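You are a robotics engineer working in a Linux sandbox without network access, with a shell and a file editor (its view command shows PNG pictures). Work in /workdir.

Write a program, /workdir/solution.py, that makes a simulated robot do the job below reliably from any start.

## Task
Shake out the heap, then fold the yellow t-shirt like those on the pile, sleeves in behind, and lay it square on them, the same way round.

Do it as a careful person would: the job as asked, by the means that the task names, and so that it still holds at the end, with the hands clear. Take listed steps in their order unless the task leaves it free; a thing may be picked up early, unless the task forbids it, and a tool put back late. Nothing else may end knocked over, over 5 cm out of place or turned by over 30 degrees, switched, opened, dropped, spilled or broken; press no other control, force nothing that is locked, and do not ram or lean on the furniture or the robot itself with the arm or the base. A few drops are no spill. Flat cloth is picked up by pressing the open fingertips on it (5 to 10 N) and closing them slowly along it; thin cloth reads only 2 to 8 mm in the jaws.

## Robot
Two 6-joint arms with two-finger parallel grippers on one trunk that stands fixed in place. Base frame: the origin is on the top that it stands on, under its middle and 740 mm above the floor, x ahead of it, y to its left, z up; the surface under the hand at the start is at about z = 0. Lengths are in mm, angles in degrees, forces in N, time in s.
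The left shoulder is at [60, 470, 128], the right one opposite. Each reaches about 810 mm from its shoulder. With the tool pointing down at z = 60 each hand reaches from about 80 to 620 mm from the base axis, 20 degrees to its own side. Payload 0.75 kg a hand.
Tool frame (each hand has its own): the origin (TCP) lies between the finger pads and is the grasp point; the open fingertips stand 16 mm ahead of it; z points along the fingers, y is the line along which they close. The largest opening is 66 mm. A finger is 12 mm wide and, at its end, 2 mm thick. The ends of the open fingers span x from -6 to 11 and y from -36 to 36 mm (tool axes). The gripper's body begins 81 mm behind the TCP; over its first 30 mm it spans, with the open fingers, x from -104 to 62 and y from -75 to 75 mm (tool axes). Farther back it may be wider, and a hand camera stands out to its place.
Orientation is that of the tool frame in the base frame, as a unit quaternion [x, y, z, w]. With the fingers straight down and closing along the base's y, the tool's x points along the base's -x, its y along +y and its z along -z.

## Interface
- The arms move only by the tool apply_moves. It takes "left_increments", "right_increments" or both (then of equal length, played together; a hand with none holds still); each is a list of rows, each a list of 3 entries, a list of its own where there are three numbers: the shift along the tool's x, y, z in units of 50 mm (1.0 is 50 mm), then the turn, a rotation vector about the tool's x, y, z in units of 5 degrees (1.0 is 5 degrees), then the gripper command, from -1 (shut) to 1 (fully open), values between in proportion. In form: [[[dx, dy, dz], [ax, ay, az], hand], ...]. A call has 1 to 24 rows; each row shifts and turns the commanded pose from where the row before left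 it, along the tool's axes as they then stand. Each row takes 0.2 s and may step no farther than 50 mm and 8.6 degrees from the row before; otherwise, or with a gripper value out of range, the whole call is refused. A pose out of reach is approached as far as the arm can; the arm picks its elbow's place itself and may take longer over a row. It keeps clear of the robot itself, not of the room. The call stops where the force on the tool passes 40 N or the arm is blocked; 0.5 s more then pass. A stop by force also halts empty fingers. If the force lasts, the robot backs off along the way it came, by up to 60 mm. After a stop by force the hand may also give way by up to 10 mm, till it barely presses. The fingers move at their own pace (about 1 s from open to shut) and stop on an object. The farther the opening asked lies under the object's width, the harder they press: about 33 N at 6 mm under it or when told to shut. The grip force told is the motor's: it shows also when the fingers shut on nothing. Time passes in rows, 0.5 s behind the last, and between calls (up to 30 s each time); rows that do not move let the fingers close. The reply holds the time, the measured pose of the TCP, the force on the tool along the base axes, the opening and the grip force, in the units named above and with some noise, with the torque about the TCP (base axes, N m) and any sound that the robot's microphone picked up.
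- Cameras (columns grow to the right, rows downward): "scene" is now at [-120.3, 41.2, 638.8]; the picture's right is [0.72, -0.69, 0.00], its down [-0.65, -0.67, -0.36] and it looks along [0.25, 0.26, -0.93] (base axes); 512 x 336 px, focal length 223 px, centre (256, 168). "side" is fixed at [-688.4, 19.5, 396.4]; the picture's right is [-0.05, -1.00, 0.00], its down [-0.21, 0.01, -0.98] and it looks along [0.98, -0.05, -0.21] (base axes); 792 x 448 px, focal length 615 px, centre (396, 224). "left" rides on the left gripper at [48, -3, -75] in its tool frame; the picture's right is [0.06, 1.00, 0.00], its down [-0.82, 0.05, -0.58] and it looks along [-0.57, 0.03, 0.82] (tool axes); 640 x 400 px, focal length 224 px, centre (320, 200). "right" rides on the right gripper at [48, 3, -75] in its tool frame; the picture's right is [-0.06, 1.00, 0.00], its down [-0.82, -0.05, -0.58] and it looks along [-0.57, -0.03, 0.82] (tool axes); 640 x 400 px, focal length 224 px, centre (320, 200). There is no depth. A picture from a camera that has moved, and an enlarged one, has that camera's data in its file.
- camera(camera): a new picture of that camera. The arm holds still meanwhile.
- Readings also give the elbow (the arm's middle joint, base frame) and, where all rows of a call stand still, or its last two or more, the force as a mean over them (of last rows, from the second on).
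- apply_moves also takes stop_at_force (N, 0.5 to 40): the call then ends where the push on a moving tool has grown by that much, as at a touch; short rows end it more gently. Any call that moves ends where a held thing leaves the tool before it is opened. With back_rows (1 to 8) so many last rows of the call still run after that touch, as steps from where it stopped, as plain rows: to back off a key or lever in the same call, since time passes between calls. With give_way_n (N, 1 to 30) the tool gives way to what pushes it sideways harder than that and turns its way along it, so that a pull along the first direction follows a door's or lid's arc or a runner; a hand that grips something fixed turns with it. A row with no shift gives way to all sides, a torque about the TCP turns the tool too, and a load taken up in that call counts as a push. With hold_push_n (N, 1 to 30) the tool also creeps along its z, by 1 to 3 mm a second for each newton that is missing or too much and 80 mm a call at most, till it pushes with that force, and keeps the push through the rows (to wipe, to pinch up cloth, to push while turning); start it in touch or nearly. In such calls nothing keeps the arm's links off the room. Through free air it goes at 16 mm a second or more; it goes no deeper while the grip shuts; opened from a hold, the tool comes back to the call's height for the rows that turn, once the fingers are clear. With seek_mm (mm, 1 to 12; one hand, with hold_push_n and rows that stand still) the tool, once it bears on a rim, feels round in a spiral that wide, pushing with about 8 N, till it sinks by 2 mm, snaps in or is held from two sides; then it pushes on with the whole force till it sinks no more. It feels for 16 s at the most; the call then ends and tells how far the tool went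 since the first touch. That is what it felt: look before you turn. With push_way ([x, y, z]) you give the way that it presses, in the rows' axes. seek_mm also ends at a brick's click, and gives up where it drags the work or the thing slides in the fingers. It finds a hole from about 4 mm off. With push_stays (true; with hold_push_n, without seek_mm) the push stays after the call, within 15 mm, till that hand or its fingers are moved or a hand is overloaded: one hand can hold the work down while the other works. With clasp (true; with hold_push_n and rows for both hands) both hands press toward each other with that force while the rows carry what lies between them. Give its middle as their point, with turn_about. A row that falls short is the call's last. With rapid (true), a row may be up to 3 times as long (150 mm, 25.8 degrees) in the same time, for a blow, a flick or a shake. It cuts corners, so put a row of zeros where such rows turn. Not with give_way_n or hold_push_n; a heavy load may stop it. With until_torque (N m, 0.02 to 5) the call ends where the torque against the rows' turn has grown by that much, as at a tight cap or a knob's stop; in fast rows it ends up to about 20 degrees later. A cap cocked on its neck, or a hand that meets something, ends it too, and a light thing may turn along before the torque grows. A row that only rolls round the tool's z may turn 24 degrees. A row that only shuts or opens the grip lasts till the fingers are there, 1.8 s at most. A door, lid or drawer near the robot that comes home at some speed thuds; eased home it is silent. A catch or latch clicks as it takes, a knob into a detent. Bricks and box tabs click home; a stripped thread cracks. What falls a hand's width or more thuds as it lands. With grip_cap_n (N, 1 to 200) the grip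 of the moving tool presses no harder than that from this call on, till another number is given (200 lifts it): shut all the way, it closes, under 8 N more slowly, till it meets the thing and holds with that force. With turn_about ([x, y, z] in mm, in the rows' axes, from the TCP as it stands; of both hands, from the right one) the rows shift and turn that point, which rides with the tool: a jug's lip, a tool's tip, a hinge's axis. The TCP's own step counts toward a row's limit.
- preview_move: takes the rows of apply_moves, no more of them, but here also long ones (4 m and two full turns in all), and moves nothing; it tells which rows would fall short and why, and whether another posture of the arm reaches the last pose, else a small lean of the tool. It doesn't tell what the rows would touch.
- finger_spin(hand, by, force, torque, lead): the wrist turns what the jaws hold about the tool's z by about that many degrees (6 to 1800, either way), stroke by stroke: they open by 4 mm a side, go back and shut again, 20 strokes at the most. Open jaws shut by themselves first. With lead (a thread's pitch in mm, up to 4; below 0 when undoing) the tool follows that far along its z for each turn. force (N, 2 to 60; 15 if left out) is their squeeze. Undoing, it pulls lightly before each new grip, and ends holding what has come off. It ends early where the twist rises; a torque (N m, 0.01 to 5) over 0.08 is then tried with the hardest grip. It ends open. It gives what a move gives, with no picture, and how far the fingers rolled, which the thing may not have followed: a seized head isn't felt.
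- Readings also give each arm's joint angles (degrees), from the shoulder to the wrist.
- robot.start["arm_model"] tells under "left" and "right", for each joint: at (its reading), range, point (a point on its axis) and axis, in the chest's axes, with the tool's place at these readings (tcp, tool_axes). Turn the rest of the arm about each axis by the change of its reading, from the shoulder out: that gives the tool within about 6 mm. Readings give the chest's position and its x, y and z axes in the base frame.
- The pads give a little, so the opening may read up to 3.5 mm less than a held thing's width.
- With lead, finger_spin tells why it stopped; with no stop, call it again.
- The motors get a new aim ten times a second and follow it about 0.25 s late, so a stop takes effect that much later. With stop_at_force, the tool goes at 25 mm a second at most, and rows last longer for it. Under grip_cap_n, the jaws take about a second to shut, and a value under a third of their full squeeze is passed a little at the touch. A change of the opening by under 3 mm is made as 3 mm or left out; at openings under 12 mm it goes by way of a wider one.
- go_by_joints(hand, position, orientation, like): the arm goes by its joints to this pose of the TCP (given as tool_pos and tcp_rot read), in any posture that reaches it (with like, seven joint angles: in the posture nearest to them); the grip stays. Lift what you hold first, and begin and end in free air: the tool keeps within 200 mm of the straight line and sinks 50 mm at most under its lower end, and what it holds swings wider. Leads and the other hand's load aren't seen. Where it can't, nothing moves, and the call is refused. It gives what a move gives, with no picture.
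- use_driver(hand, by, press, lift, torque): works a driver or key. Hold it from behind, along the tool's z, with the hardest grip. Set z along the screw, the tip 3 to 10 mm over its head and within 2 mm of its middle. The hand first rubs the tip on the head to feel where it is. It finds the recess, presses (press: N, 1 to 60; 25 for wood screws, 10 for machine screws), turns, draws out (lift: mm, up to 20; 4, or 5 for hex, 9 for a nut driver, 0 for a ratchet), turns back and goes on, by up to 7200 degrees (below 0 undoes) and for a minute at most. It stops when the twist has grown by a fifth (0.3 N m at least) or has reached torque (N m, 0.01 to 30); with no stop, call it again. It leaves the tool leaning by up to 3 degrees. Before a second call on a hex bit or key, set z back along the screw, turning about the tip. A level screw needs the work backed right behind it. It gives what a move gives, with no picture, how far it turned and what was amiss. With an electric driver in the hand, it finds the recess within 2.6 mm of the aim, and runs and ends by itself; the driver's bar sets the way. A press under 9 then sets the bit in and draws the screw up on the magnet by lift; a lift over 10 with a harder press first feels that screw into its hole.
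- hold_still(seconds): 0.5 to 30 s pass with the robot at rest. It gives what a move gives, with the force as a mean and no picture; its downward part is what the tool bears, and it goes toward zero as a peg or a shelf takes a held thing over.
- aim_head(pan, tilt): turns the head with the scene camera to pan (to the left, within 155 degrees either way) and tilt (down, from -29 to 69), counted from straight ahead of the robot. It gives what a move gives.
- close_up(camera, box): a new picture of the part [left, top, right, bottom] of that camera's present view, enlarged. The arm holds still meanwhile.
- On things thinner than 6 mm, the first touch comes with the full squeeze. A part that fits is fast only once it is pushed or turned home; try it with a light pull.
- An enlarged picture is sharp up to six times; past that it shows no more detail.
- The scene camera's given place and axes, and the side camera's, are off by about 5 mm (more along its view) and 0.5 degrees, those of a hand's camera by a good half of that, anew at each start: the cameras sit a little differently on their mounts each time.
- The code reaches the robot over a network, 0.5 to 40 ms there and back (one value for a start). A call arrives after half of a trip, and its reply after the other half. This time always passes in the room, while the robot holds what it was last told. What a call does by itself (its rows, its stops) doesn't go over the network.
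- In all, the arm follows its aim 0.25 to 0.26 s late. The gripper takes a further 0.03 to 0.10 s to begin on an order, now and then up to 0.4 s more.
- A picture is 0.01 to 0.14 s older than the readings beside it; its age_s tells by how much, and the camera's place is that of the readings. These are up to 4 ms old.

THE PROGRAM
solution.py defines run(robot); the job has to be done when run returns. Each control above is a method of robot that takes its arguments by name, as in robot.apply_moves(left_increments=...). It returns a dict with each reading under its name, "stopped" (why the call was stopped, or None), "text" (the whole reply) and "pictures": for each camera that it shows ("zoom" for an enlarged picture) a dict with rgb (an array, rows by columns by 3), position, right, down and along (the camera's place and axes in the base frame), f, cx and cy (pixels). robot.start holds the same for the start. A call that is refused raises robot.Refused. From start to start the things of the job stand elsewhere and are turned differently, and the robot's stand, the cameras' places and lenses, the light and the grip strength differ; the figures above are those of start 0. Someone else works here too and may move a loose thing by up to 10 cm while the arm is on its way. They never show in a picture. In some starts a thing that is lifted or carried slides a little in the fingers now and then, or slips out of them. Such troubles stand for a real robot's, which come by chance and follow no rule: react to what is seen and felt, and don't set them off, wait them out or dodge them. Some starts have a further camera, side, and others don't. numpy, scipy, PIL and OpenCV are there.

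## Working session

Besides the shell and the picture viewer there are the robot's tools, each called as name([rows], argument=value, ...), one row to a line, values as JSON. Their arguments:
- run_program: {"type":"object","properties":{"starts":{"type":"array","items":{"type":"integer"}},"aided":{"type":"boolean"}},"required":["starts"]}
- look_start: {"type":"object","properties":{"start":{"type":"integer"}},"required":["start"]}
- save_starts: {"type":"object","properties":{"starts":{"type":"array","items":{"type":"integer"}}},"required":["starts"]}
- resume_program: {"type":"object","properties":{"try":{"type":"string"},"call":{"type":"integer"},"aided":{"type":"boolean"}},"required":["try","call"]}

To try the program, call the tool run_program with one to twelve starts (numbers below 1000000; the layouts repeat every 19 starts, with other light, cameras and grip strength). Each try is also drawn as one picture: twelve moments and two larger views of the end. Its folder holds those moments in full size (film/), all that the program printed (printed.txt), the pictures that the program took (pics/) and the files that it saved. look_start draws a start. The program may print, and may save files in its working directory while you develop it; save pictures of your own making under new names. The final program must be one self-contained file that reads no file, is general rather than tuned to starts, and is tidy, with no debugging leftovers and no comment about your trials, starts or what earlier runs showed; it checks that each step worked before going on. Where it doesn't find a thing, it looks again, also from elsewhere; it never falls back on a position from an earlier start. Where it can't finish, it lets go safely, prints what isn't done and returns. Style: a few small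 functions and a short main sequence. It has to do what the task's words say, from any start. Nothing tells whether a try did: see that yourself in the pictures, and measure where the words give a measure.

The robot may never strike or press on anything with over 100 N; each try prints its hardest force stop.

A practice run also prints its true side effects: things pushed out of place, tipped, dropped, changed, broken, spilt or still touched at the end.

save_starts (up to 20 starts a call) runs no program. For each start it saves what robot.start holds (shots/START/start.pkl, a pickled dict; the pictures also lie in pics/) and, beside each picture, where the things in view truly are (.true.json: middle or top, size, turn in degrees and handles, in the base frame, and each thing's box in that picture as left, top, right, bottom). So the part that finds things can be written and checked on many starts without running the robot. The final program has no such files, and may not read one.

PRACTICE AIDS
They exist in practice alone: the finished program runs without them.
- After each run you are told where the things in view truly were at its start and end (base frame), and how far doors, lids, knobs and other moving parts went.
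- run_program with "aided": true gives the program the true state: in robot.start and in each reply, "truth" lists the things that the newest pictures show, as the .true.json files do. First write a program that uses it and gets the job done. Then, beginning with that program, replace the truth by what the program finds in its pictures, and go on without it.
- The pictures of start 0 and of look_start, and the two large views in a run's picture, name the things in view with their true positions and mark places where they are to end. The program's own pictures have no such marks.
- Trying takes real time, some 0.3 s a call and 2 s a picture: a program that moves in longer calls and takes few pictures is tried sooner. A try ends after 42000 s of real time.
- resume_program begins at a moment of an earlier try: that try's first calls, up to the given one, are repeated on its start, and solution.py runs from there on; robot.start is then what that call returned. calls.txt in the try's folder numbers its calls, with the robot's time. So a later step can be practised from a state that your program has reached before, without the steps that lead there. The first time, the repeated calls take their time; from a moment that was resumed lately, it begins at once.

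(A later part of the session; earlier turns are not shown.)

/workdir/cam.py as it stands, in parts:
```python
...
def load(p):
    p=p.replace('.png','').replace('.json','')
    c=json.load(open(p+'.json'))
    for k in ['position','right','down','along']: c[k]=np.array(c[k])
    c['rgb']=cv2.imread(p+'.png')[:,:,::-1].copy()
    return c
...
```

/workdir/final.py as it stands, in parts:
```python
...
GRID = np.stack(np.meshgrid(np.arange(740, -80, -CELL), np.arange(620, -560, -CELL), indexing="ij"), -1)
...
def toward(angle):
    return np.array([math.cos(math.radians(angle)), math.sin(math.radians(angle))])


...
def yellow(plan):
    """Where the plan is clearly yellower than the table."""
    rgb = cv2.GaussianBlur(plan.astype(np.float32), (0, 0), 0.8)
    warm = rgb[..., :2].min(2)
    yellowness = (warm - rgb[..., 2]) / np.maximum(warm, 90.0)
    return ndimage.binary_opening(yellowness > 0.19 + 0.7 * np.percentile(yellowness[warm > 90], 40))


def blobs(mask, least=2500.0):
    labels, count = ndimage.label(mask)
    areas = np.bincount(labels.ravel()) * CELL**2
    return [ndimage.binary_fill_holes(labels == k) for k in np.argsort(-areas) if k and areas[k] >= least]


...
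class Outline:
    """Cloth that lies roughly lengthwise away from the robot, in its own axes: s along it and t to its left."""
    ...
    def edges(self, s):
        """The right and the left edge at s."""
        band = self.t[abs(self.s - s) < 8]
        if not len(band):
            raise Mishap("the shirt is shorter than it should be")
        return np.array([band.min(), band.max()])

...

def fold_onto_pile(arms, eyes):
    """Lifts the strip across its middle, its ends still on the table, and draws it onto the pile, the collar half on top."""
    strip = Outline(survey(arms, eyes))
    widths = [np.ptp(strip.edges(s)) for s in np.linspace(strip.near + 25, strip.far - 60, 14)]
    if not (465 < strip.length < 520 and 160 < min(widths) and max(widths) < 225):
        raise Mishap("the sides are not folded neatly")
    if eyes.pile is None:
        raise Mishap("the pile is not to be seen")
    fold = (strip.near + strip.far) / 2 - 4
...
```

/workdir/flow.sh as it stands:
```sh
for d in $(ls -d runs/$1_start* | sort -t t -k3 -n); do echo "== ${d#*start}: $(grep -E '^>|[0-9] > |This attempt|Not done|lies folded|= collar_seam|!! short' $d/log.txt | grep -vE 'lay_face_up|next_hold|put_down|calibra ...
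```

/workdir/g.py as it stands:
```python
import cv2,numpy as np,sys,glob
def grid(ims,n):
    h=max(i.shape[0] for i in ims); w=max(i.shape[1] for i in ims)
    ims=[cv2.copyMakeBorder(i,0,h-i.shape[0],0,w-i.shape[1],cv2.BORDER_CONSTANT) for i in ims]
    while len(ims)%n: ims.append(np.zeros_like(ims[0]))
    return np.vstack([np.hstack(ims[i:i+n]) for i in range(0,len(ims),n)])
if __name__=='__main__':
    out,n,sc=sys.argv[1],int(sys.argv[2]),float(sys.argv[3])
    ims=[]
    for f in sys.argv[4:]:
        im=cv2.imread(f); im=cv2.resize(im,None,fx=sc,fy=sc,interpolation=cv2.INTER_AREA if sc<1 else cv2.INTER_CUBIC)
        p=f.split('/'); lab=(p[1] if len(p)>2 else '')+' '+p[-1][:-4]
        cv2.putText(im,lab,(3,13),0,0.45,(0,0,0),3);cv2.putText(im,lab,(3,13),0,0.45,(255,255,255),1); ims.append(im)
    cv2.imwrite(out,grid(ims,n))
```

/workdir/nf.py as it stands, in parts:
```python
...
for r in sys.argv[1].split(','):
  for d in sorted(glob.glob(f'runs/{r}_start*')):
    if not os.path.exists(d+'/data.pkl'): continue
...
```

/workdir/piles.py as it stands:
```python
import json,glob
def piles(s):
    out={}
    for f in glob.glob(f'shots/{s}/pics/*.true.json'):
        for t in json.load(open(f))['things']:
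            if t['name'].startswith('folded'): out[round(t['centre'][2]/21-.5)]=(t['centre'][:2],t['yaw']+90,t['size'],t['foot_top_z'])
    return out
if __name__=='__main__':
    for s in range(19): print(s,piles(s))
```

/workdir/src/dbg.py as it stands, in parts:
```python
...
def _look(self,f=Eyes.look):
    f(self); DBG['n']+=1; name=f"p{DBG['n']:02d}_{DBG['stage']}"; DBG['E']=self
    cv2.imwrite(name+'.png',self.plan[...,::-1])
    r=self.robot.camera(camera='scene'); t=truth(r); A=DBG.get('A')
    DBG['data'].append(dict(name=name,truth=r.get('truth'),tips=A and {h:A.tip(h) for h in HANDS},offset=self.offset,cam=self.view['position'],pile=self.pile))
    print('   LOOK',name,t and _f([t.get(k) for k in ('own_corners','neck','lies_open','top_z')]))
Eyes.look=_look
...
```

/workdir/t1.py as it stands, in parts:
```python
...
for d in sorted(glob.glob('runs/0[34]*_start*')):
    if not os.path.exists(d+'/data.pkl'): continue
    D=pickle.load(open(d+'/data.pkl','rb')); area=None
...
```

run_program(starts=[201,204,205,206,207,208,209,210,211,213,215,217], aided=true)

```text
start 201: the program ran to its end; ended at 521 s after 413 calls; force stops 0; side effects: class tee is still touched; picture: runs/049_start201/film.png
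truly, at the start (base frame, mm): yellow t-shirt middle [71.0, 198.0, 36.0], its own corners (two of the hem, then the upper outer ends) [[144.0, 194.0, 3.0], [59.0, 177.0, 20.0], [55.0, 299.0, 1.0], [125.0, 121.0, 1.0]], the middle of its top edge [-21.0, 246.0, 3.0], 17% lying open
truly, at the end (base frame, mm): yellow t-shirt middle [495.0, 123.0, 8.0], its own corners (two of the hem, then the upper outer ends) [[618.0, 396.0, 35.0], [424.0, 161.0, 10.0], [623.0, -120.0, 15.0], [270.0, 242.0, 4.0]], the middle of its top edge [384.0, -22.0, 6.0], 63% lying open
G['limit']: raise TimeUp()
                                        ^^^^^^^^^^^^^^
<run_path>.TimeUp

start 204: the program ran to its end; ended at 235 s after 275 calls; force stops 0; side effects: none; picture: runs/049_start204/film.png
truly, at the start (base frame, mm): yellow t-shirt middle [121.0, 148.0, 36.0], its own corners (two of the hem, then the upper outer ends) [[194.0, 144.0, 3.0], [109.0, 127.0, 20.0], [105.0, 249.0, 1.0], [175.0, 71.0, 1.0]], the middle of its top edge [29.0, 196.0, 3.0], 17% lying open; folded yellow t-shirt middle [208.0, -207.0, 31.0], turned -90.0 degrees; folded yellow t-shirt middle [217.0, -204.0, 10.0], turned -92.0 degrees
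truly, at the end (base frame, mm): yellow t-shirt middle [191.0, -203.0, 53.0], its own corners (two of the hem, then the upper outer ends) [[297.0, -146.0, 46.0], [303.0, -258.0, 50.0], [260.0, -176.0, 50.0], [237.0, -238.0, 47.0]], the middle of its top edge [321.0, -213.0, 48.0], 29% lying open; folded yellow t-shirt middle [208.0, -207.0, 31.0], turned -90.0 degrees; folded yellow t-shirt middle [217.0, -204.0, 10.0], turned -92.0 degrees

start 205: the program ran to its end; ended at 524 s after 404 calls; force stops 0; side effects: class tee is still touched; picture: runs/049_start205/film.png
truly, at the start (base frame, mm): yellow t-shirt middle [121.0, 148.0, 36.0], its own corners (two of the hem, then the upper outer ends) [[194.0, 144.0, 3.0], [109.0, 127.0, 20.0], [105.0, 249.0, 1.0], [175.0, 71.0, 1.0]], the middle of its top edge [29.0, 196.0, 3.0], 17% lying open; folded yellow t-shirt middle [201.0, -215.0, 31.0], turned -91.0 degrees; folded yellow t-shirt middle [210.0, -213.0, 10.0], turned -94.0 degrees
truly, at the end (base frame, mm): yellow t-shirt middle [526.0, 145.0, 8.0], its own corners (two of the hem, then the upper outer ends) [[405.0, 107.0, 12.0], [629.0, -144.0, 11.0], [301.0, 33.0, 0.0], [623.0, 396.0, 21.0]], the middle of its top edge [418.0, 291.0, 2.0], 63% lying open; folded yellow t-shirt middle [210.0, -213.0, 10.0], turned -94.0 degrees; folded yellow t-shirt middle [201.0, -215.0, 31.0], turned -91.0 degrees
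G['limit']: raise TimeUp()
                                        ^^^^^^^^^^^^^^
<run_path>.TimeUp

start 206: the program ran to its end; ended at 287 s after 298 calls; force stops 0; side effects: none; picture: runs/049_start206/film.png
truly, at the start (base frame, mm): yellow t-shirt middle [121.0, 148.0, 36.0], its own corners (two of the hem, then the upper outer ends) [[194.0, 144.0, 3.0], [109.0, 127.0, 20.0], [105.0, 249.0, 1.0], [175.0, 71.0, 1.0]], the middle of its top edge [29.0, 196.0, 3.0], 17% lying open; folded yellow t-shirt middle [135.0, -215.0, 31.0], turned -97.0 degrees; folded yellow t-shirt middle [144.0, -218.0, 10.0], turned -99.0 degrees
truly, at the end (base frame, mm): yellow t-shirt middle [107.0, -203.0, 54.0], its own corners (two of the hem, then the upper outer ends) [[227.0, -153.0, 46.0], [215.0, -262.0, 48.0], [169.0, -166.0, 56.0], [153.0, -262.0, 51.0]], the middle of its top edge [231.0, -197.0, 44.0], 27% lying open; folded yellow t-shirt middle [147.0, -218.0, 10.0], turned -99.0 degrees; folded yellow t-shirt middle [127.0, -203.0, 31.0], turned -92.0 degrees

start 207: the program ran to its end; ended at 521 s after 509 calls; force stops 1, the hardest at 47 N; side effects: class tee is still touched; picture: runs/049_start207/film.png
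truly, at the start (base frame, mm): yellow t-shirt middle [129.0, 112.0, 36.0], its own corners (two of the hem, then the upper outer ends) [[56.0, 116.0, 3.0], [141.0, 133.0, 20.0], [145.0, 11.0, 1.0], [75.0, 189.0, 1.0]], the middle of its top edge [221.0, 64.0, 3.0], 17% lying open; folded yellow t-shirt middle [188.0, -246.0, 31.0], turned -62.0 degrees; folded yellow t-shirt middle [188.0, -244.0, 10.0], turned -62.0 degrees
truly, at the end (base frame, mm): yellow t-shirt middle [413.0, 240.0, 14.0], its own corners (two of the hem, then the upper outer ends) [[263.0, 117.0, 2.0], [263.0, 22.0, 1.0], [322.0, 202.0, 1.0], [448.0, 382.0, 4.0]], the middle of its top edge [465.0, 417.0, 2.0], 40% lying open; folded yellow t-shirt middle [183.0, -239.0, 31.0], turned -59.0 degrees; folded yellow t-shirt middle [188.0, -244.0, 10.0], turned -62.0 degrees
G['limit']: raise TimeUp()
                                        ^^^^^^^^^^^^^^
<run_path>.TimeUp

start 208: the program ran to its end; ended at 522 s after 446 calls; force stops 0; side effects: class tee is still touched; picture: runs/049_start208/film.png
truly, at the start (base frame, mm): yellow t-shirt middle [121.0, 148.0, 36.0], its own corners (two of the hem, then the upper outer ends) [[194.0, 144.0, 3.0], [109.0, 127.0, 20.0], [105.0, 249.0, 1.0], [175.0, 71.0, 1.0]], the middle of its top edge [29.0, 196.0, 3.0], 17% lying open; folded yellow t-shirt middle [248.0, -218.0, 31.0], turned -100.0 degrees; folded yellow t-shirt middle [258.0, -222.0, 10.0], turned -103.0 degrees
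truly, at the end (base frame, mm): yellow t-shirt middle [347.0, 130.0, 5.0], its own corners (two of the hem, then the upper outer ends) [[93.0, 305.0, 14.0], [103.0, -59.0, 11.0], [492.0, -65.0, 1.0], [402.0, 316.0, 1.0]], the middle of its top edge [569.0, 145.0, 2.0], 91% lying open; folded yellow t-shirt middle [248.0, -218.0, 31.0], turned -100.0 degrees; folded yellow t-shirt middle [258.0, -222.0, 10.0], turned -103.0 degrees; dome layer middle [243.0, 219.0, -304.0], turned -90.0 degrees; brown card box right front ear middle [266.0, 340.0, -318.0], turned to -0.0 degrees (shut 90.0, open 0.0); chin layer middle [277.0, -171.0, -303.0], turned -90.0 degrees; brown card box inner wall middle [215.0, 455.0, -318.0], turned to 0.0 degrees (shut 90.0, open 0.0); eye layer middle [277.0, 101.0, -303.0], turned -90.0 degrees; brown card box wall top middle [241.0, 455.0, -318.0], turned to -0.0 degrees (shut 90.0, open 0.0); brown card box front wall middle [268.0, 455.0, -318.0], turned to -0.0 degrees (shut 90.0, open 0.0); crown layer middle [358.0, 219.0, -297.0], turned -90.0 degrees; skull plinth middle [367.0, -35.0, -308.0], turned -90.0 degrees; brown card box right side middle [368.0, 340.0, -318.0], turned to 0.0 degrees (shut 90.0, open 0.0); brow layer middle [273.0, -289.0, -303.0], turned -90.0 degrees; skull board middle [365.0, 160.0, -316.0], turned -90.0 degrees
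truly, parts that move: brown card box right side turns from 90 (shut) to 0 (open) degrees: 0 at the start, 0 to 0 on the way, 0 at the end; brown card box right front ear turns from 90 (shut) to 0 (open) degrees: -0 at the start, -0 to -0 on the way, -0 at the end; brown card box left side turns from 90 (shut) to 0 (open) degrees: 0 at the start, 0 to 0 on the way, 0 at the end; brown card box front wall turns from 90 (shut) to 0 (open) degrees: -0 at the start, -0 to -0 on the way, -0 at the end; brown card box wall top turns from 90 (shut) to 0 (open) degrees: -0 at the start, -0 to -0 on the way, -0 at the end; brown card box inner wall turns from 90 (shut) to 0 (open) degrees: 0 at the start, 0 to 0 on the way, 0 at the end; brown card box left front ear turns from 90 (shut) to 0 (open) degrees: -0 at the start, -0 to -0 on the way, -0 at the end
G['limit']: raise TimeUp()
                                        ^^^^^^^^^^^^^^
<run_path>.TimeUp

start 209: the program ran to its end; ended at 522 s after 452 calls; force stops 0; side effects: class tee is still touched; picture: runs/049_start209/film.png
truly, at the start (base frame, mm): yellow t-shirt middle [129.0, 162.0, 36.0], its own corners (two of the hem, then the upper outer ends) [[56.0, 166.0, 3.0], [141.0, 183.0, 20.0], [145.0, 61.0, 1.0], [75.0, 239.0, 1.0]], the middle of its top edge [221.0, 114.0, 3.0], 17% lying open; folded yellow t-shirt middle [76.0, -247.0, 31.0], turned -95.0 degrees; folded yellow t-shirt middle [85.0, -249.0, 10.0], turned -97.0 degrees
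truly, at the end (base frame, mm): yellow t-shirt middle [411.0, 90.0, 7.0], its own corners (two of the hem, then the upper outer ends) [[152.0, 123.0, 2.0], [153.0, 48.0, 2.0], [536.0, 158.0, 8.0], [526.0, 15.0, 1.0]], the middle of its top edge [628.0, 92.0, 2.0], 51% lying open; crown layer middle [358.0, 219.0, -297.0], turned -90.0 degrees; skull plinth middle [367.0, -35.0, -308.0], turned -90.0 degrees; skull board middle [365.0, 160.0, -316.0], turned -90.0 degrees; eye layer middle [277.0, 101.0, -303.0], turned -90.0 degrees; dome layer middle [243.0, 219.0, -304.0], turned -90.0 degrees; brown card box right side middle [368.0, 340.0, -318.0], turned to 0.0 degrees (shut 90.0, open 0.0); chin layer middle [277.0, -171.0, -303.0], turned -90.0 degrees; folded yellow t-shirt middle [85.0, -249.0, 10.0], turned -97.0 degrees; brown card box right front ear middle [266.0, 340.0, -318.0], turned to -0.0 degrees (shut 90.0, open 0.0); folded yellow t-shirt middle [76.0, -247.0, 31.0], turned -95.0 degrees; layer board middle [365.0, -230.0, -316.0], turned -90.0 degrees; brown card box middle [368.0, 455.0, -318.0], turned -90.0 degrees
truly, parts that move: brown card box right side turns from 90 (shut) to 0 (open) degrees: 0 at the start, 0 to 0 on the way, 0 at the end; brown card box right front ear turns from 90 (shut) to 0 (open) degrees: -0 at the start, -0 to -0 on the way, -0 at the end; brown card box left side turns from 90 (shut) to 0 (open) degrees: 0 at the start, 0 to 0 on the way, 0 at the end; brown card box front wall turns from 90 (shut) to 0 (open) degrees: -0 at the start, -0 to -0 on the way, -0 at the end; brown card box wall top turns from 90 (shut) to 0 (open) degrees: -0 at the start, -0 to -0 on the way, -0 at the end; brown card box inner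 wall turns from 90 (shut) to 0 (open) degrees: 0 at the start, 0 to 0 on the way, 0 at the end
G['limit']: raise TimeUp()
                                        ^^^^^^^^^^^^^^
<run_path>.TimeUp

start 210: the program ran to its end; ended at 521 s after 458 calls; force stops 0; side effects: class tee is still touched; picture: runs/049_start210/film.png
truly, at the start (base frame, mm): yellow t-shirt middle [79.0, 212.0, 36.0], its own corners (two of the hem, then the upper outer ends) [[6.0, 216.0, 3.0], [91.0, 233.0, 20.0], [95.0, 111.0, 1.0], [25.0, 289.0, 1.0]], the middle of its top edge [171.0, 164.0, 3.0], 17% lying open; folded yellow t-shirt middle [97.0, -203.0, 31.0], turned -73.0 degrees; folded yellow t-shirt middle [106.0, -190.0, 10.0], turned -76.0 degrees
truly, at the end (base frame, mm): yellow t-shirt middle [366.0, 214.0, 17.0], its own corners (two of the hem, then the upper outer ends) [[231.0, 43.0, 19.0], [278.0, -18.0, 4.0], [352.0, 244.0, 4.0], [364.0, 250.0, 40.0]], the middle of its top edge [467.0, 377.0, 13.0], 39% lying open; folded yellow t-shirt middle [97.0, -203.0, 31.0], turned -73.0 degrees; folded yellow t-shirt middle [106.0, -190.0, 10.0], turned -76.0 degrees
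G['limit']: raise TimeUp()
                                        ^^^^^^^^^^^^^^
<run_path>.TimeUp

start 211: the program ran to its end; ended at 521 s after 502 calls; force stops 0; side effects: class tee is still touched; picture: runs/049_start211/film.png
truly, at the start (base frame, mm): yellow t-shirt middle [129.0, 162.0, 36.0], its own corners (two of the hem, then the upper outer ends) [[56.0, 166.0, 3.0], [141.0, 183.0, 20.0], [145.0, 61.0, 1.0], [75.0, 239.0, 1.0]], the middle of its top edge [221.0, 114.0, 3.0], 17% lying open; folded yellow t-shirt middle [236.0, -209.0, 31.0], turned -103.0 degrees; folded yellow t-shirt middle [246.0, -212.0, 10.0], turned -105.0 degrees
truly, at the end (base frame, mm): yellow t-shirt middle [531.0, 173.0, 6.0], its own corners (two of the hem, then the upper outer ends) [[363.0, 15.0, 21.0], [645.0, -123.0, 10.0], [402.0, 161.0, 1.0], [410.0, 390.0, 3.0]], the middle of its top edge [596.0, 371.0, 2.0], 60% lying open; folded yellow t-shirt middle [246.0, -212.0, 10.0], turned -105.0 degrees; folded yellow t-shirt middle [236.0, -209.0, 31.0], turned -103.0 degrees
G['limit']: raise TimeUp()
                                        ^^^^^^^^^^^^^^
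<run_path>.TimeUp

start 213: the program ran to its end; ended at 523 s after 516 calls; force stops 0; side effects: class tee is still touched; picture: runs/049_start213/film.png
truly, at the start (base frame, mm): yellow t-shirt middle [121.0, 148.0, 36.0], its own corners (two of the hem, then the upper outer ends) [[194.0, 144.0, 3.0], [109.0, 127.0, 20.0], [105.0, 249.0, 1.0], [175.0, 71.0, 1.0]], the middle of its top edge [29.0, 196.0, 3.0], 17% lying open; folded yellow t-shirt middle [161.0, -214.0, 31.0], turned -104.0 degrees; folded yellow t-shirt middle [171.0, -216.0, 10.0], turned -107.0 degrees
truly, at the end (base frame, mm): yellow t-shirt middle [517.0, 131.0, 7.0], its own corners (two of the hem, then the upper outer ends) [[617.0, 415.0, 17.0], [404.0, 191.0, 17.0], [625.0, -134.0, 30.0], [298.0, 242.0, 4.0]], the middle of its top edge [408.0, -18.0, 2.0], 65% lying open; layer board middle [365.0, -230.0, -316.0], turned -90.0 degrees
G['limit']: raise TimeUp()
                                        ^^^^^^^^^^^^^^
<run_path>.TimeUp

start 215: the program ran to its end; ended at 522 s after 452 calls; force stops 1, the hardest at 48 N; side effects: class tee is still touched; picture: runs/049_start215/film.png
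truly, at the start (base frame, mm): yellow t-shirt middle [121.0, 148.0, 36.0], its own corners (two of the hem, then the upper outer ends) [[194.0, 144.0, 3.0], [109.0, 127.0, 20.0], [105.0, 249.0, 1.0], [175.0, 71.0, 1.0]], the middle of its top edge [29.0, 196.0, 3.0], 17% lying open; folded yellow t-shirt middle [124.0, -218.0, 31.0], turned -101.0 degrees; folded yellow t-shirt middle [133.0, -222.0, 10.0], turned -103.0 degrees
truly, at the end (base frame, mm): yellow t-shirt middle [521.0, 163.0, 8.0], its own corners (two of the hem, then the upper outer ends) [[318.0, 346.0, 8.0], [293.0, -2.0, 7.0], [626.0, -105.0, 36.0], [596.0, 353.0, 1.0]], the middle of its top edge [508.0, 153.0, 12.0], 66% lying open
G['limit']: raise TimeUp()
                                        ^^^^^^^^^^^^^^
<run_path>.TimeUp

start 217: the program ran to its end; ended at 522 s after 428 calls; force stops 0; side effects: none; picture: runs/049_start217/film.png
truly, at the start (base frame, mm): yellow t-shirt middle [121.0, 148.0, 36.0], its own corners (two of the hem, then the upper outer ends) [[194.0, 144.0, 3.0], [109.0, 127.0, 20.0], [105.0, 249.0, 1.0], [175.0, 71.0, 1.0]], the middle of its top edge [29.0, 196.0, 3.0], 17% lying open; folded yellow t-shirt middle [179.0, -234.0, 31.0], turned -79.0 degrees; folded yellow t-shirt middle [190.0, -221.0, 10.0], turned -81.0 degrees
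truly, at the end (base frame, mm): yellow t-shirt middle [160.0, -243.0, 52.0], its own corners (two of the hem, then the upper outer ends) [[259.0, -172.0, 50.0], [289.0, -318.0, 32.0], [221.0, -192.0, 54.0], [207.0, -279.0, 47.0]], the middle of its top edge [280.0, -209.0, 43.0], 29% lying open; folded yellow t-shirt middle [159.0, -231.0, 31.0], turned -79.0 degrees; folded yellow t-shirt middle [190.0, -221.0, 10.0], turned -81.0 degrees
G['limit']: raise TimeUp()
                                        ^^^^^^^^^^^^^^
<run_path>.TimeUp
```

```bash
cd /workdir; sh flow.sh 049 | sed 's/!! short[^@]*\(take\|drape\|ends\|LAY\|U@\|X@\)/ \1/g' | cut -c1-1000; python3 ev.py 049
```

```text
== 201: pick_up@8 ends@17 drape@50 drape@59 LAY@76 U@92 X@112 !! the shirt stands out beyond the pile's edges. take_back@147 ends@156 drape@171 ends@189 drape@203 ends@222 drape@237 drape@256 ends@276 drape@292 drape@309 LAY@317 U@334 !! the shirt slipped out of the fingers. pick_up@348 ends@354 drape@370 drape@385 ends@404 !! the shirt slipped out of the fingers. pick_up@416 ends@423 !! the shirt slipped out of the fingers. pick_up@435 ends@443 drape@459 drape@476 ends@495 drape@511 
== 204: pick_up@7 ends@16 drape@47 LAY@63 U@78 X@91 !! the shirt stands out beyond the pile's edges. take_back@125 ends@131 drape@145 drape@162 LAY@171 U@188 X@200   = collar_seam [(110,-12) 0.04] The shirt lies folded on the pile. 
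== 205: pick_up@7 ends@16 drape@47 ends@65 drape@79 ends@97 drape@111 ends@133 drape@148 ends@166 drape@181 ends@199 drape@214 drape@229 LAY@245 ends@266 drape@281 drape@297 LAY@313 U@329 X@342 !! the shirt stands out beyond the pile's edges. take_back@376 ends@382 drape@396 ends@414 drape@429 drape@444 ends@462 drape@477 ends@496 drape@510 
== 206: pick_up@7 ends@16 drape@48 LAY@64 U@80 X@94 push_back@122 !! the shirt stands out beyond the pile's edges. take_back@139 ends@146 drape@160 ends@179 drape@194 drape@208 LAY@225 U@240 X@253   = collar_seam [(110,12) 0.04] The shirt lies folded on the pile. 
== 207: pick_up@8 ends@16 drape@50 drape@66 LAY@81 U@97 X@109 !! the shirt stands out beyond the pile's edges. take_back@144 ends@150 drape@164 ends@182 drape@197 drape@212 LAY@228 U@243 X@259 !! the shirt stands out beyond the pile's edges. take_back@293 ends@300 drape@334 drape@350 LAY@367 ends@390 drape@406 drape@421 LAY@438 U@453 X@466 !! the shirt stands out beyond the pile's edges. take_back@501 ends@507 
== 208: pick_up@8 ends@17 drape@49 drape@64 LAY@79 U@95 X@108   = collar_seam [(122,26) 0.04] !! the collar does not show in the middle of the far edge. take_back@142 ends@149 drape@163 ends@182 drape@196 drape@211 LAY@230 ends@253 drape@268 drape@283 LAY@298 ends@319 drape@333 drape@348 LAY@364 U@379 X@392 !! the shirt stands out beyond the pile's edges. take_back@426 ends@432 drape@446 ends@464 drape@479 drape@495 LAY@511 
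== 209: pick_up@7 ends@16 drape@82 ends@101 drape@115 drape@131 LAY@147 ends@169 drape@184 drape@199 LAY@215 U@231 X@245 !! the shirt stands out beyond the pile's edges. take_back@283 ends@290 drape@305 ends@324 drape@339 drape@354 LAY@370 U@386 X@399 !! the shirt stands out beyond the pile's edges. take_back@437 ends@444 drape@458 drape@474 LAY@483 U@500 X@513 
== 210: pick_up@8 ends@18 drape@49 LAY@65 U@81 X@94 !! the shirt stands out beyond the pile's edges. take_back@129 ends@136 drape@151 ends@172 drape@186 ends@204 drape@219 drape@235 ends@255 drape@270 ends@288 drape@303 ends@321 drape@337 drape@352 LAY@368 ends@390 drape@408 drape@424 LAY@441 U@456 X@470 !! the shirt stands out beyond the pile's edges. take_back@505 ends@512 
== 211: pick_up@7 ends@16 drape@47 LAY@63 U@78 X@92 !! the shirt stands out beyond the pile's edges. take_back@127 ends@134 drape@165 drape@180 LAY@197 ends@218 drape@233 drape@248 LAY@265 U@280 X@294 !! the shirt stands out beyond the pile's edges. take_back@329 ends@335 drape@350 ends@369 drape@383 drape@398 LAY@415 U@431 X@445 !! the shirt stands out beyond the pile's edges. take_back@480 ends@487 drape@502 ends@520 
== 213: pick_up@7 ends@16 drape@48 LAY@63 U@78 X@92 !! the shirt stands out beyond the pile's edges. take_back@127 ends@134 drape@149 drape@164 LAY@173 U@189 X@203 !! the shirt stands out beyond the pile's edges. take_back@237 ends@244 drape@259 ends@277 drape@292 drape@308 ends@327 drape@359 drape@374 LAY@390 U@405 X@419 !! the shirt stands out beyond the pile's edges. take_back@454 ends@461 drape@476 ends@494 drape@509 
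== 215: pick_up@8 ends@17 drape@47 ends@65 drape@80 drape@96 LAY@112 U@127 X@140 !! the shirt stands out beyond the pile's edges. take_back@175 ends@183 drape@214 drape@229 LAY@246 ends@267 drape@282 drape@297 LAY@317 U@333 X@346 !! the shirt stands out beyond the pile's edges. take_back@382 ends@390 drape@423 drape@439 LAY@456 ends@479 drape@497 drape@512 
== 217: pick_up@8 ends@17 drape@49 ends@67 drape@82 drape@97 LAY@113 ends@135 drape@150 drape@165 LAY@181 ends@202 drape@219 drape@235 LAY@251 U@266 X@279 !! the shirt stands out beyond the pile's edges. take_back@315 ends@322 drape@354 drape@370 LAY@386 ends@408 drape@423 drape@438 LAY@454 U@470 X@483 push_back@512 
049 201 seen [-11.  -2.] moved (array([-65.,  20.]), -4.0) NR,FR,FL,NL [-144.  -90.] [  78. -110.] [ 78. 101.] [-131.  102.] neck [87.  0.] 27.0 hem [76. 67.] [ 68. -59.] top 81.0 ctr [-33.  -1.]
049 204 seen [-1. -4.] moved (array([0., 0.]), 0.0) NR,FR,FL,NL [-131.  -93.] [  79. -143.] [ 84. 101.] [-121.   97.] neck [109. -29.] 43.0 hem [82. 45.] [ 94. -91.] top 82.0 ctr [-14. -11.]
049 204 seen [-1. -5.] moved (array([0., 0.]), 0.0) NR,FR,FL,NL [-127.  -86.] [  89. -114.] [ 90. 109.] [-120.   95.] neck [113.  -6.] 48.0 hem [89. 61.] [ 95. -51.] top 83.0 ctr [-17.   4.]
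049 205 seen [1. 2.] moved (array([0., 0.]), 0.0) NR,FR,FL,NL [-97. -98.] [ 116. -109.] [ 92. 129.] [-118.   86.] neck [125.   9.] 37.0 hem [96. 58.] [116. -79.] top 81.0 ctr [-2.  2.]
049 206 seen [ 2. -4.] moved (array([-9., 11.]), 5.0) NR,FR,FL,NL [-118. -102.] [  98. -108.] [ 81. 110.] [-129.   87.] neck [104.  12.] 43.0 hem [85. 60.] [101. -75.] top 81.0 ctr [-18.  -5.]
049 206 seen [-6.  9.] moved (array([-9., 11.]), 5.0) NR,FR,FL,NL [-127.  -93.] [ 89. -92.] [ 66. 128.] [-139.   90.] neck [93. 30.] 44.0 hem [84. 73.] [ 85. -37.] top 86.0 ctr [-29.   8.]
049 207 seen [-3.  6.] moved (array([0., 0.]), 0.0) NR,FR,FL,NL [-118.  -72.] [  81. -114.] [ 92. 131.] [-107.  112.] neck [145.  -0.] 51.0 hem [97. 46.] [ 98. -16.] top 84.0 ctr [ 1. 22.]
049 207 seen [-3.  6.] moved (array([-1.,  9.]), 3.0) NR,FR,FL,NL [-110.  -75.] [ 100. -108.] [ 98. 139.] [-112.  112.] neck [121.  -9.] 42.0 hem [ 98. 139.] [109. -56.] top 86.0 ctr [-6. 12.]
049 207 seen [-4. 15.] moved (array([-1.,  9.]), 3.0) NR,FR,FL,NL [-108.  -65.] [  83. -123.] [104. 115.] [-116.  121.] neck [120.   4.] 41.0 hem [97. 82.] [  91. -106.] top 86.0 ctr [-7. 10.]
049 208 seen [-4.  1.] moved (array([0., 0.]), 0.0) NR,FR,FL,NL [-101.  -93.] [ 101. -111.] [100. 113.] [-111.   91.] neck [115.  34.] 47.0 hem [109.  60.] [112. -53.] top 76.0 ctr [-5.  2.]
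049 208 seen [-4.  1.] moved (array([0., 0.]), 0.0) NR,FR,FL,NL [-108.  -90.] [112. -92.] [ 88. 121.] [-122.   83.] neck [118.  19.] 44.0 hem [99. 92.] [104. -36.] top 79.0 ctr [-7.  3.]
049 209 seen [0. 0.] moved (array([0., 0.]), 1.0) NR,FR,FL,NL [-91. -96.] [ 110. -106.] [ 95. 125.] [-118.   79.] neck [116.  34.] 42.0 hem [103.  56.] [117. -67.] top 82.0 ctr [-3.  1.]
049 209 seen [0. 1.] moved (array([0., 0.]), 0.0) NR,FR,FL,NL [-101.  -98.] [ 107. -110.] [ 97. 118.] [-125.   82.] neck [120.   7.] 43.0 hem [98. 59.] [118. -44.] top 78.0 ctr [-3.  1.]
049 210 seen [-2.  1.] moved (array([0., 0.]), 0.0) NR,FR,FL,NL [-125.  -96.] [  91. -118.] [ 92. 106.] [-136.   89.] neck [107. -17.] 43.0 hem [83. 73.] [ 85. -64.] top 78.0 ctr [-20.  -0.]
049 210 seen [-2.  1.] moved (array([-1.,  0.]), 0.0) NR,FR,FL,NL [-122. -103.] [  97. -100.] [ 71. 130.] [-137.   91.] neck [98. 18.] 43.0 hem [77. 95.] [104. -59.] top 81.0 ctr [-24.   7.]
049 211 seen [-3.  0.] moved (array([0., 0.]), 0.0) NR,FR,FL,NL [-120.  -94.] [ 102. -105.] [ 87. 127.] [-124.  101.] neck [108.  15.] 43.0 hem [94. 60.] [ 99. -85.] top 78.0 ctr [-14.   3.]
049 211 seen [-3.  0.] moved (array([0., 0.]), 0.0) NR,FR,FL,NL [-127.  -85.] [  84. -121.] [ 80. 128.] [-129.   90.] neck [102.  19.] 43.0 hem [91. 84.] [ 75. -25.] top 77.0 ctr [-16.   9.]
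049 211 seen [-3.  0.] moved (array([0., 0.]), 0.0) NR,FR,FL,NL [-121.  -85.] [ 105. -106.] [ 88. 115.] [-127.   90.] neck [107.  24.] 43.0 hem [94. 85.] [114. -84.] top 82.0 ctr [-14.   3.]
049 213 seen [-2.  2.] moved (array([0., 0.]), 0.0) NR,FR,FL,NL [-121.  -92.] [  95. -119.] [ 88. 117.] [-112.   91.] neck [115. -11.] 49.0 hem [105.  68.] [103. -54.] top 79.0 ctr [-8. -3.]
049 213 seen [-2.  2.] moved (array([0., 0.]), 0.0) NR,FR,FL,NL [-118. -100.] [ 105. -116.] [ 92. 115.] [-127.   83.] neck [109.  -3.] 48.0 hem [106.  70.] [ 108. -109.] top 77.0 ctr [-11.  -8.]
049 213 seen [-2.  1.] moved (array([-3.,  0.]), -1.0) NR,FR,FL,NL [-116. -102.] [  87. -133.] [ 84. 116.] [-122.   82.] neck [110.  10.] 44.0 hem [97. 59.] [ 93. -67.] top 77.0 ctr [-14.  -7.]
049 215 seen [ -1. -10.] moved (array([-7.,  3.]), 2.0) NR,FR,FL,NL [-105. -116.] [ 112. -123.] [ 94. 110.] [-122.   74.] neck [114.  14.] 38.0 hem [95. 33.] [100. -84.] top 77.0 ctr [ -5. -18.]
049 215 seen [-7. -7.] moved (array([-6.,  2.]), 1.0) NR,FR,FL,NL [-109. -116.] [  88. -126.] [ 81. 106.] [-129.   80.] neck [103.   6.] 45.0 hem [89. 40.] [ 97. -97.] top 77.0 ctr [-18. -12.]
049 217 seen [ 2. -4.] moved (array([0., 0.]), 0.0) NR,FR,FL,NL [-111. -101.] [  98. -125.] [ 95. 100.] [-117.   94.] neck [112. -13.] 45.0 hem [100.  47.] [ 110. -111.] top 75.0 ctr [-11. -12.]
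```

View /workdir/v/a.png

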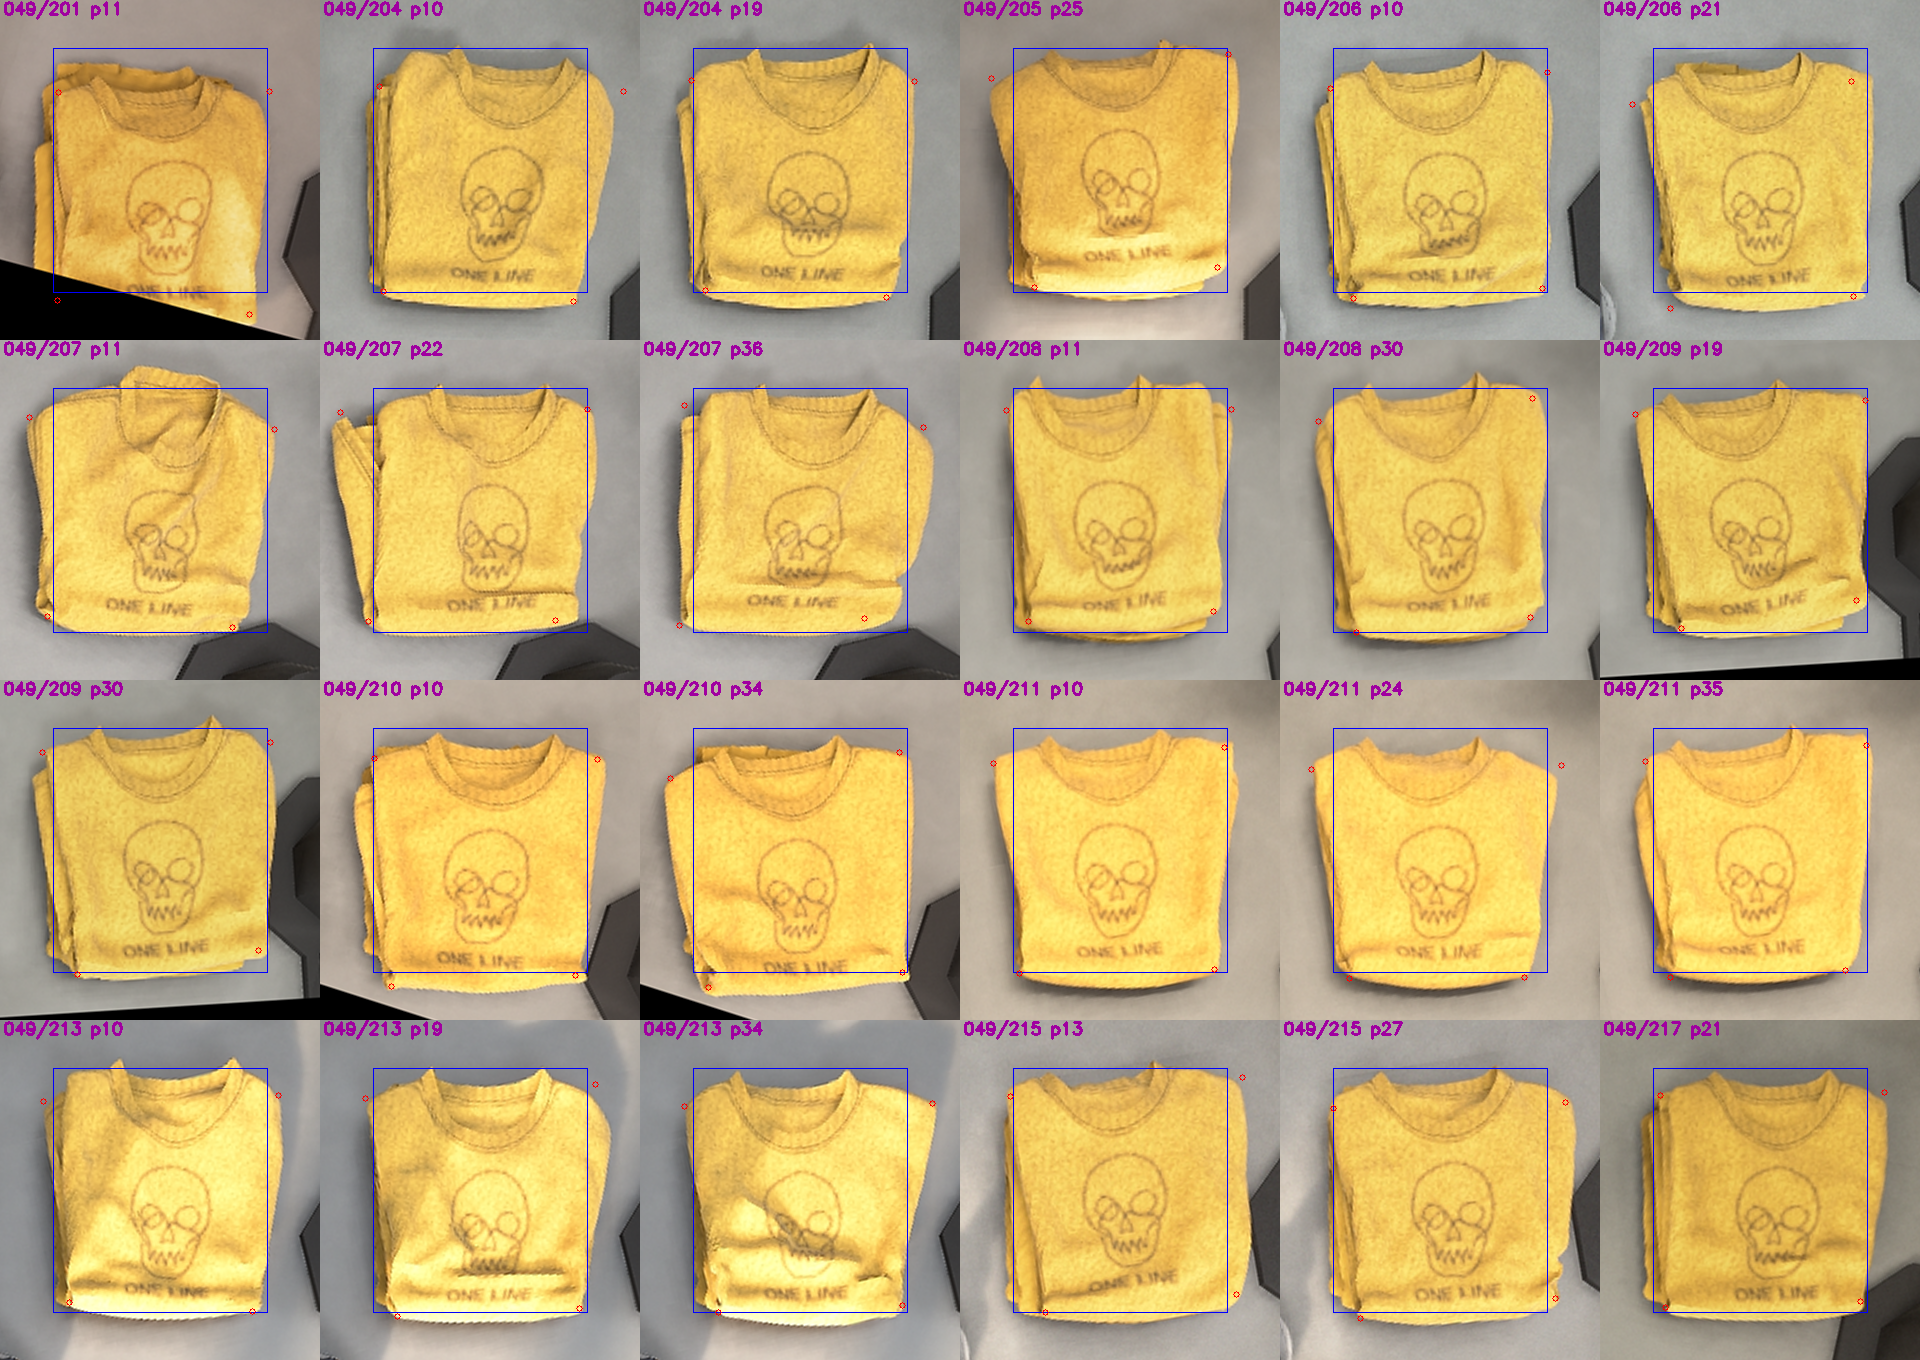

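```bash
cd /workdir; cat > sw.py <<'E'
"""strip profile against final shape; python3 sw.py RUNS"""
import sys,glob,pickle,re
from final import *
from piles import piles
np.set_printoptions(precision=0,suppress=True,linewidth=220)
rows=[]
for d in [d for r in sys.argv[1].split(',') for d in sorted(glob.glob(f'runs/{r}_start*'),key=lambda d:int(d.split('start')[-1]))]:
    s=int(d.split('start')[-1]); D=pickle.load(open(d+'/data.pkl','rb')); last=None; xs=[]
    for o in D:
        if o['name'][0]=='x': xs.append(o); continue
        if 'fold_onto' in o['name'] and (last is None): last=o; xs=[]
        if 'fault' in o['name'] and last is not None and o['truth']:
            pl=cv2.imread(f"{d}/{last['name']}.png")[...,::-1]; m=yellow(pl)
            tt=[t for t in last['truth'] if t['name']=='yellow t-shirt'][0]
            b=min(blobs(m),key=lambda b:np.linalg.norm(GRID[b].mean(0)-tt['centre'][:2])); S=Outline(GRID[b])
            nk=np.array(tt['neck'][:2])@S.across
            E=np.array([S.edges(q) for q in [S.near+25,S.near+120,S.near+240,S.far-160,S.far-110,S.far-75,S.far-50]])-nk
            t=[t for t in o['truth'] if t['name']=='yellow t-shirt'][0]
            c0,a0=piles(s%19).get(1,([56,-199],15))[:2]; F0=np.array([toward(a0),toward(a0+90)]); rel=lambda q:F0@(np.array(q[:2])-c0)
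            C=np.array([rel(q) for q in t['corners']]); C=C[np.argsort(np.arctan2(C[:,1],C[:,0]))]; n=rel(t['neck'])
            cuffs=(np.array(tt['own_corners'])[2:,:2]@S.across-nk)
            print(d[5:8],s,'a0 %3.0f'%a0,'R',E[:,0],'L',E[:,1],'cuffs',cuffs,'| end R %.0f L %.0f W %.0f near %.0f neck'%(C[1,1]-n[1],C[2,1]-n[1],C[2,1]-C[1,1],C[3,1]-C[0,1]),n,'cuffs',np.array([rel(q)[1]-n[1] for q in t['own_corners'][2:]]))
            rows.append([*E[:,0],*E[:,1],C[1,1]-n[1],C[2,1]-n[1],C[2,1]-C[1,1],n[1],n[0],a0]); last=None
        if 'take_back' in o['name'] or 'pick_up' in o['name']: last=None
R=np.array(rows); print(len(R)); print(R.mean(0)); print(R.std(0))
np.save('v/sw.npy',R)
w=R[:,12]-R[:,5]; print('strip far w',w.mean(),w.std(),'corr',np.corrcoef(w,R[:,16])[0,1],np.polyfit(w,R[:,16],1).round(2).tolist())
print('R corr',np.corrcoef(R[:,5],R[:,14])[0,1],'L corr',np.corrcoef(R[:,12],R[:,15])[0,1])
E
python3 sw.py 049,040
```

```text
049 201 a0  15 R [-96. -96. -94. -92. -92. -94. -94.] L [106. 104. 100.  98.  96.  94.  92.] cuffs [ 77. -73.] | end R -110 L 101 W 211 near 192 neck [87.  0.] cuffs [ 46. -48.]
049 204 a0   0 R [-88. -86. -85. -85. -88. -87. -85.] L [110. 112. 111. 108. 106. 106. 103.] cuffs [ 87. -41.] | end R -114 L 130 W 244 near 190 neck [109. -29.] cuffs [33. -2.]
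049 204 a0   0 R [-90. -93. -91. -92. -93. -92. -91.] L [105. 106. 104.  99.  95.  94.  91.] cuffs [ 75. -69.] | end R -108 L 115 W 223 near 181 neck [113.  -6.] cuffs [ 37. -25.]
049 205 a0  -1 R [-88. -86. -80. -78. -78. -76. -74.] L [108. 112. 110. 108. 108. 108. 108.] cuffs [ 93. -49.] | end R -118 L 119 W 238 near 184 neck [125.   9.] cuffs [ 25. -23.]
049 206 a0  -7 R [-102.  -96.  -90.  -86.  -88.  -86.  -86.] L [104. 102.  98.  96.  96.  94.  94.] cuffs [ 79. -78.] | end R -120 L 98 W 218 near 189 neck [104.  12.] cuffs [ 29. -66.]
049 206 a0  -7 R [-106. -104.  -98.  -94.  -94.  -90.  -88.] L [98. 96. 90. 88. 86. 86. 86.] cuffs [ 67. -90.] | end R -121 L 98 W 220 near 183 neck [93. 30.] cuffs [ 23. -74.]
049 207 a0  28 R [-79. -73. -73. -77. -80. -77. -75.] L [ 97. 106. 111. 106. 104. 101. 100.] cuffs [ 70. -62.] | end R -114 L 131 W 245 near 184 neck [145.  -0.] cuffs [21. 14.]
049 207 a0  28 R [-87. -84. -81. -80. -80. -78. -77.] L [109. 102. 109. 105. 102. 100.  99.] cuffs [ 76. -55.] | end R -99 L 148 W 247 near 187 neck [121.  -9.] cuffs [55. 54.]
049 207 a0  28 R [-82. -78. -77. -75. -77. -77. -78.] L [119. 119. 112. 103.  99.  98.  97.] cuffs [ 86. -67.] | end R -127 L 111 W 239 near 185 neck [120.   4.] cuffs [  0. -26.]
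049 208 a0 -10 R [-96. -92. -92. -94. -96. -96. -94.] L [98. 98. 96. 94. 90. 88. 84.] cuffs [ 69. -75.] | end R -146 L 79 W 224 near 184 neck [115.  34.] cuffs [ 22. -94.]
049 208 a0 -10 R [-92. -91. -89. -90. -93. -91. -92.] L [100. 101. 101.  96.  95.  95.  93.] cuffs [ 77. -70.] | end R -111 L 102 W 213 near 173 neck [118.  19.] cuffs [ 27. -63.]
049 209 a0  -5 R [-99. -95. -93. -91. -91. -91. -87.] L [99. 99. 97. 93. 91. 89. 87.] cuffs [ 65. -85.] | end R -140 L 91 W 231 near 175 neck [116.  34.] cuffs [  2. -84.]
049 209 a0  -5 R [-100.  -92.  -90.  -90.  -92.  -90.  -88.] L [104. 104. 100. 100. 100. 100.  98.] cuffs [ 69. -71.] | end R -118 L 110 W 228 near 181 neck [120.   7.] cuffs [ 26. -52.]
049 210 a0  17 R [-87. -83. -79. -81. -83. -85. -85.] L [117. 117. 113. 113. 111. 111. 109.] cuffs [ 77. -65.] | end R -101 L 123 W 223 near 184 neck [107. -17.] cuffs [ 59. -13.]
049 210 a0  17 R [-99. -95. -95. -95. -97. -97. -97.] L [111. 109. 101. 103. 101. 101.  99.] cuffs [ 60. -71.] | end R -118 L 112 W 230 near 194 neck [98. 18.] cuffs [ 20. -22.]
049 211 a0 -13 R [-88. -82. -81. -81. -82. -79. -80.] L [112. 112. 111. 107. 104. 103. 102.] cuffs [ 88. -65.] | end R -119 L 112 W 231 near 195 neck [108.  15.] cuffs [ 25. -46.]
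049 211 a0 -13 R [-91. -89. -86. -84. -87. -87. -89.] L [101. 101.  98.  96.  91.  90.  89.] cuffs [ 79. -80.] | end R -140 L 110 W 249 near 175 neck [102.  19.] cuffs [ -2. -40.]
049 211 a0 -13 R [-105.  -99.  -93.  -93.  -91.  -91.  -91.] L [93. 93. 89. 85. 81. 81. 81.] cuffs [ 73. -92.] | end R -130 L 91 W 221 near 175 neck [107.  24.] cuffs [ 11. -86.]
049 213 a0 -14 R [-92. -91. -89. -89. -91. -92. -92.] L [102. 104. 103.  99.  98.  96.  95.] cuffs [ 74. -67.] | end R -107 L 128 W 236 near 183 neck [115. -11.] cuffs [ 27. -27.]
049 213 a0 -14 R [-93. -91. -89. -91. -93. -93. -93.] L [109. 109. 105.  99.  95.  93.  93.] cuffs [ 73. -69.] | end R -113 L 117 W 231 near 182 neck [109.  -3.] cuffs [  6. -33.]
049 213 a0 -14 R [-104. -102. -100. -101. -101. -103. -104.] L [96. 96. 92. 87. 83. 79. 82.] cuffs [ 59. -86.] | end R -143 L 106 W 249 near 184 neck [110.  10.] cuffs [ -7. -55.]
049 215 a0 -11 R [-96. -94. -93. -95. -97. -96. -96.] L [104. 104. 101.  97.  97.  96.  94.] cuffs [ 52. -79.] | end R -137 L 96 W 233 near 190 neck [114.  14.] cuffs [-23. -73.]
049 215 a0 -11 R [-100.  -97.  -99.  -99. -100. -100.  -98.] L [104. 105.  99.  95.  93.  90.  90.] cuffs [ 42. -80.] | end R -131 L 101 W 232 near 196 neck [103.   6.] cuffs [ -1. -58.]
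049 217 a0  11 R [-96. -90. -84. -82. -82. -82. -80.] L [106. 106. 104. 104. 102. 104. 104.] cuffs [ 94. -56.] | end R -112 L 112 W 225 near 195 neck [112. -13.] cuffs [ 40. -45.]
040 140 a0 -26 R [-95. -93. -89. -87. -84. -92. -93.] L [93. 94. 91. 90. 88. 86. 83.] cuffs [ 68. -81.] | end R -150 L 93 W 243 near 171 neck [115.  35.] cuffs [-28. -59.]
040 141 a0  11 R [-90. -82. -80. -78. -78. -76. -74.] L [114. 114. 110. 106. 104. 104. 102.] cuffs [ 89. -64.] | end R -117 L 110 W 227 near 190 neck [120.  19.] cuffs [ 35. -40.]
040 145 a0  16 R [-96. -90. -82. -80. -80. -80. -78.] L [114. 112. 108. 104. 102. 104. 102.] cuffs [ 78. -67.] | end R -94 L 121 W 215 near 199 neck [116.  -1.] cuffs [ 37. -37.]
040 147 a0   0 R [-99. -95. -91. -89. -91. -91. -89.] L [103. 105.  95.  93.  89.  89.  87.] cuffs [ 71. -78.] | end R -117 L 102 W 219 near 183 neck [113. -11.] cuffs [  5. -40.]
040 148 a0  -1 R [-81. -79. -76. -78. -76. -76. -75.] L [122. 122. 115. 111. 106. 103. 100.] cuffs [ 91. -53.] | end R -124 L 115 W 239 near 197 neck [112.  -8.] cuffs [ 22. -25.]
040 149 a0  -7 R [-96. -89. -89. -94. -95. -96. -93.] L [82. 95. 93. 87. 85. 76. 73.] cuffs [ 29. -46.] | end R -98 L 105 W 203 near 180 neck [112.  14.] cuffs [ 37. -37.]
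040 151 a0 -10 R [-92. -88. -86. -88. -90. -90. -88.] L [100. 104. 102. 102. 102. 102. 100.] cuffs [ 76. -71.] | end R -133 L 108 W 241 near 177 neck [120.  11.] cuffs [-15. -56.]
040 152 a0  -5 R [-103.  -95.  -91.  -89.  -91.  -93.  -89.] L [ 99. 101.  99.  97.  97.  95.  95.] cuffs [ 54. -86.] | end R -116 L 92 W 208 near 188 neck [124.  35.] cuffs [ 16. -83.]
040 153 a0  17 R [-108. -104. -101. -104. -106. -107. -108.] L [93. 95. 93. 92. 92. 93. 93.] cuffs [ 37. -85.] | end R -131 L 90 W 221 near 197 neck [107.  36.] cuffs [ -2. -63.]
040 160 a0  11 R [-91. -90. -90. -87. -89. -88. -89.] L [110. 109. 100.  95.  92.  88.  88.] cuffs [ 76. -75.] | end R -109 L 93 W 202 near 189 neck [122.  10.] cuffs [ 48. -71.]
040 163 a0  15 R [-104. -103. -103. -104. -104. -101.  -99.] L [94. 95. 93. 88. 86. 85. 83.] cuffs [ 61. -91.] | end R -142 L 99 W 241 near 186 neck [102.  18.] cuffs [ -5. -70.]
040 169 a0  28 R [-72. -65. -67. -71. -74. -74. -75.] L [ 98. 107. 112. 114. 111. 109. 106.] cuffs [ 73. -56.] | end R -126 L 120 W 246 near 184 neck [145.   6.] cuffs [ -9. -15.]
36
[ -94.  -90.  -88.  -88.  -89.  -89.  -88.  104.  105.  102.   99.   97.   95.   94. -121.  108.  229.    9.  113.    1.]
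[ 8.  8.  8.  8.  8.  8.  9.  8.  7.  7.  8.  8.  8.  8. 14. 14. 13. 16. 11. 14.]
strip far w 184.06718516906997 6.864034075684599 corr 0.014988744529114872 [0.03, 223.87]
R corr 0.34884968329465604 L corr 0.5963746804878837
```

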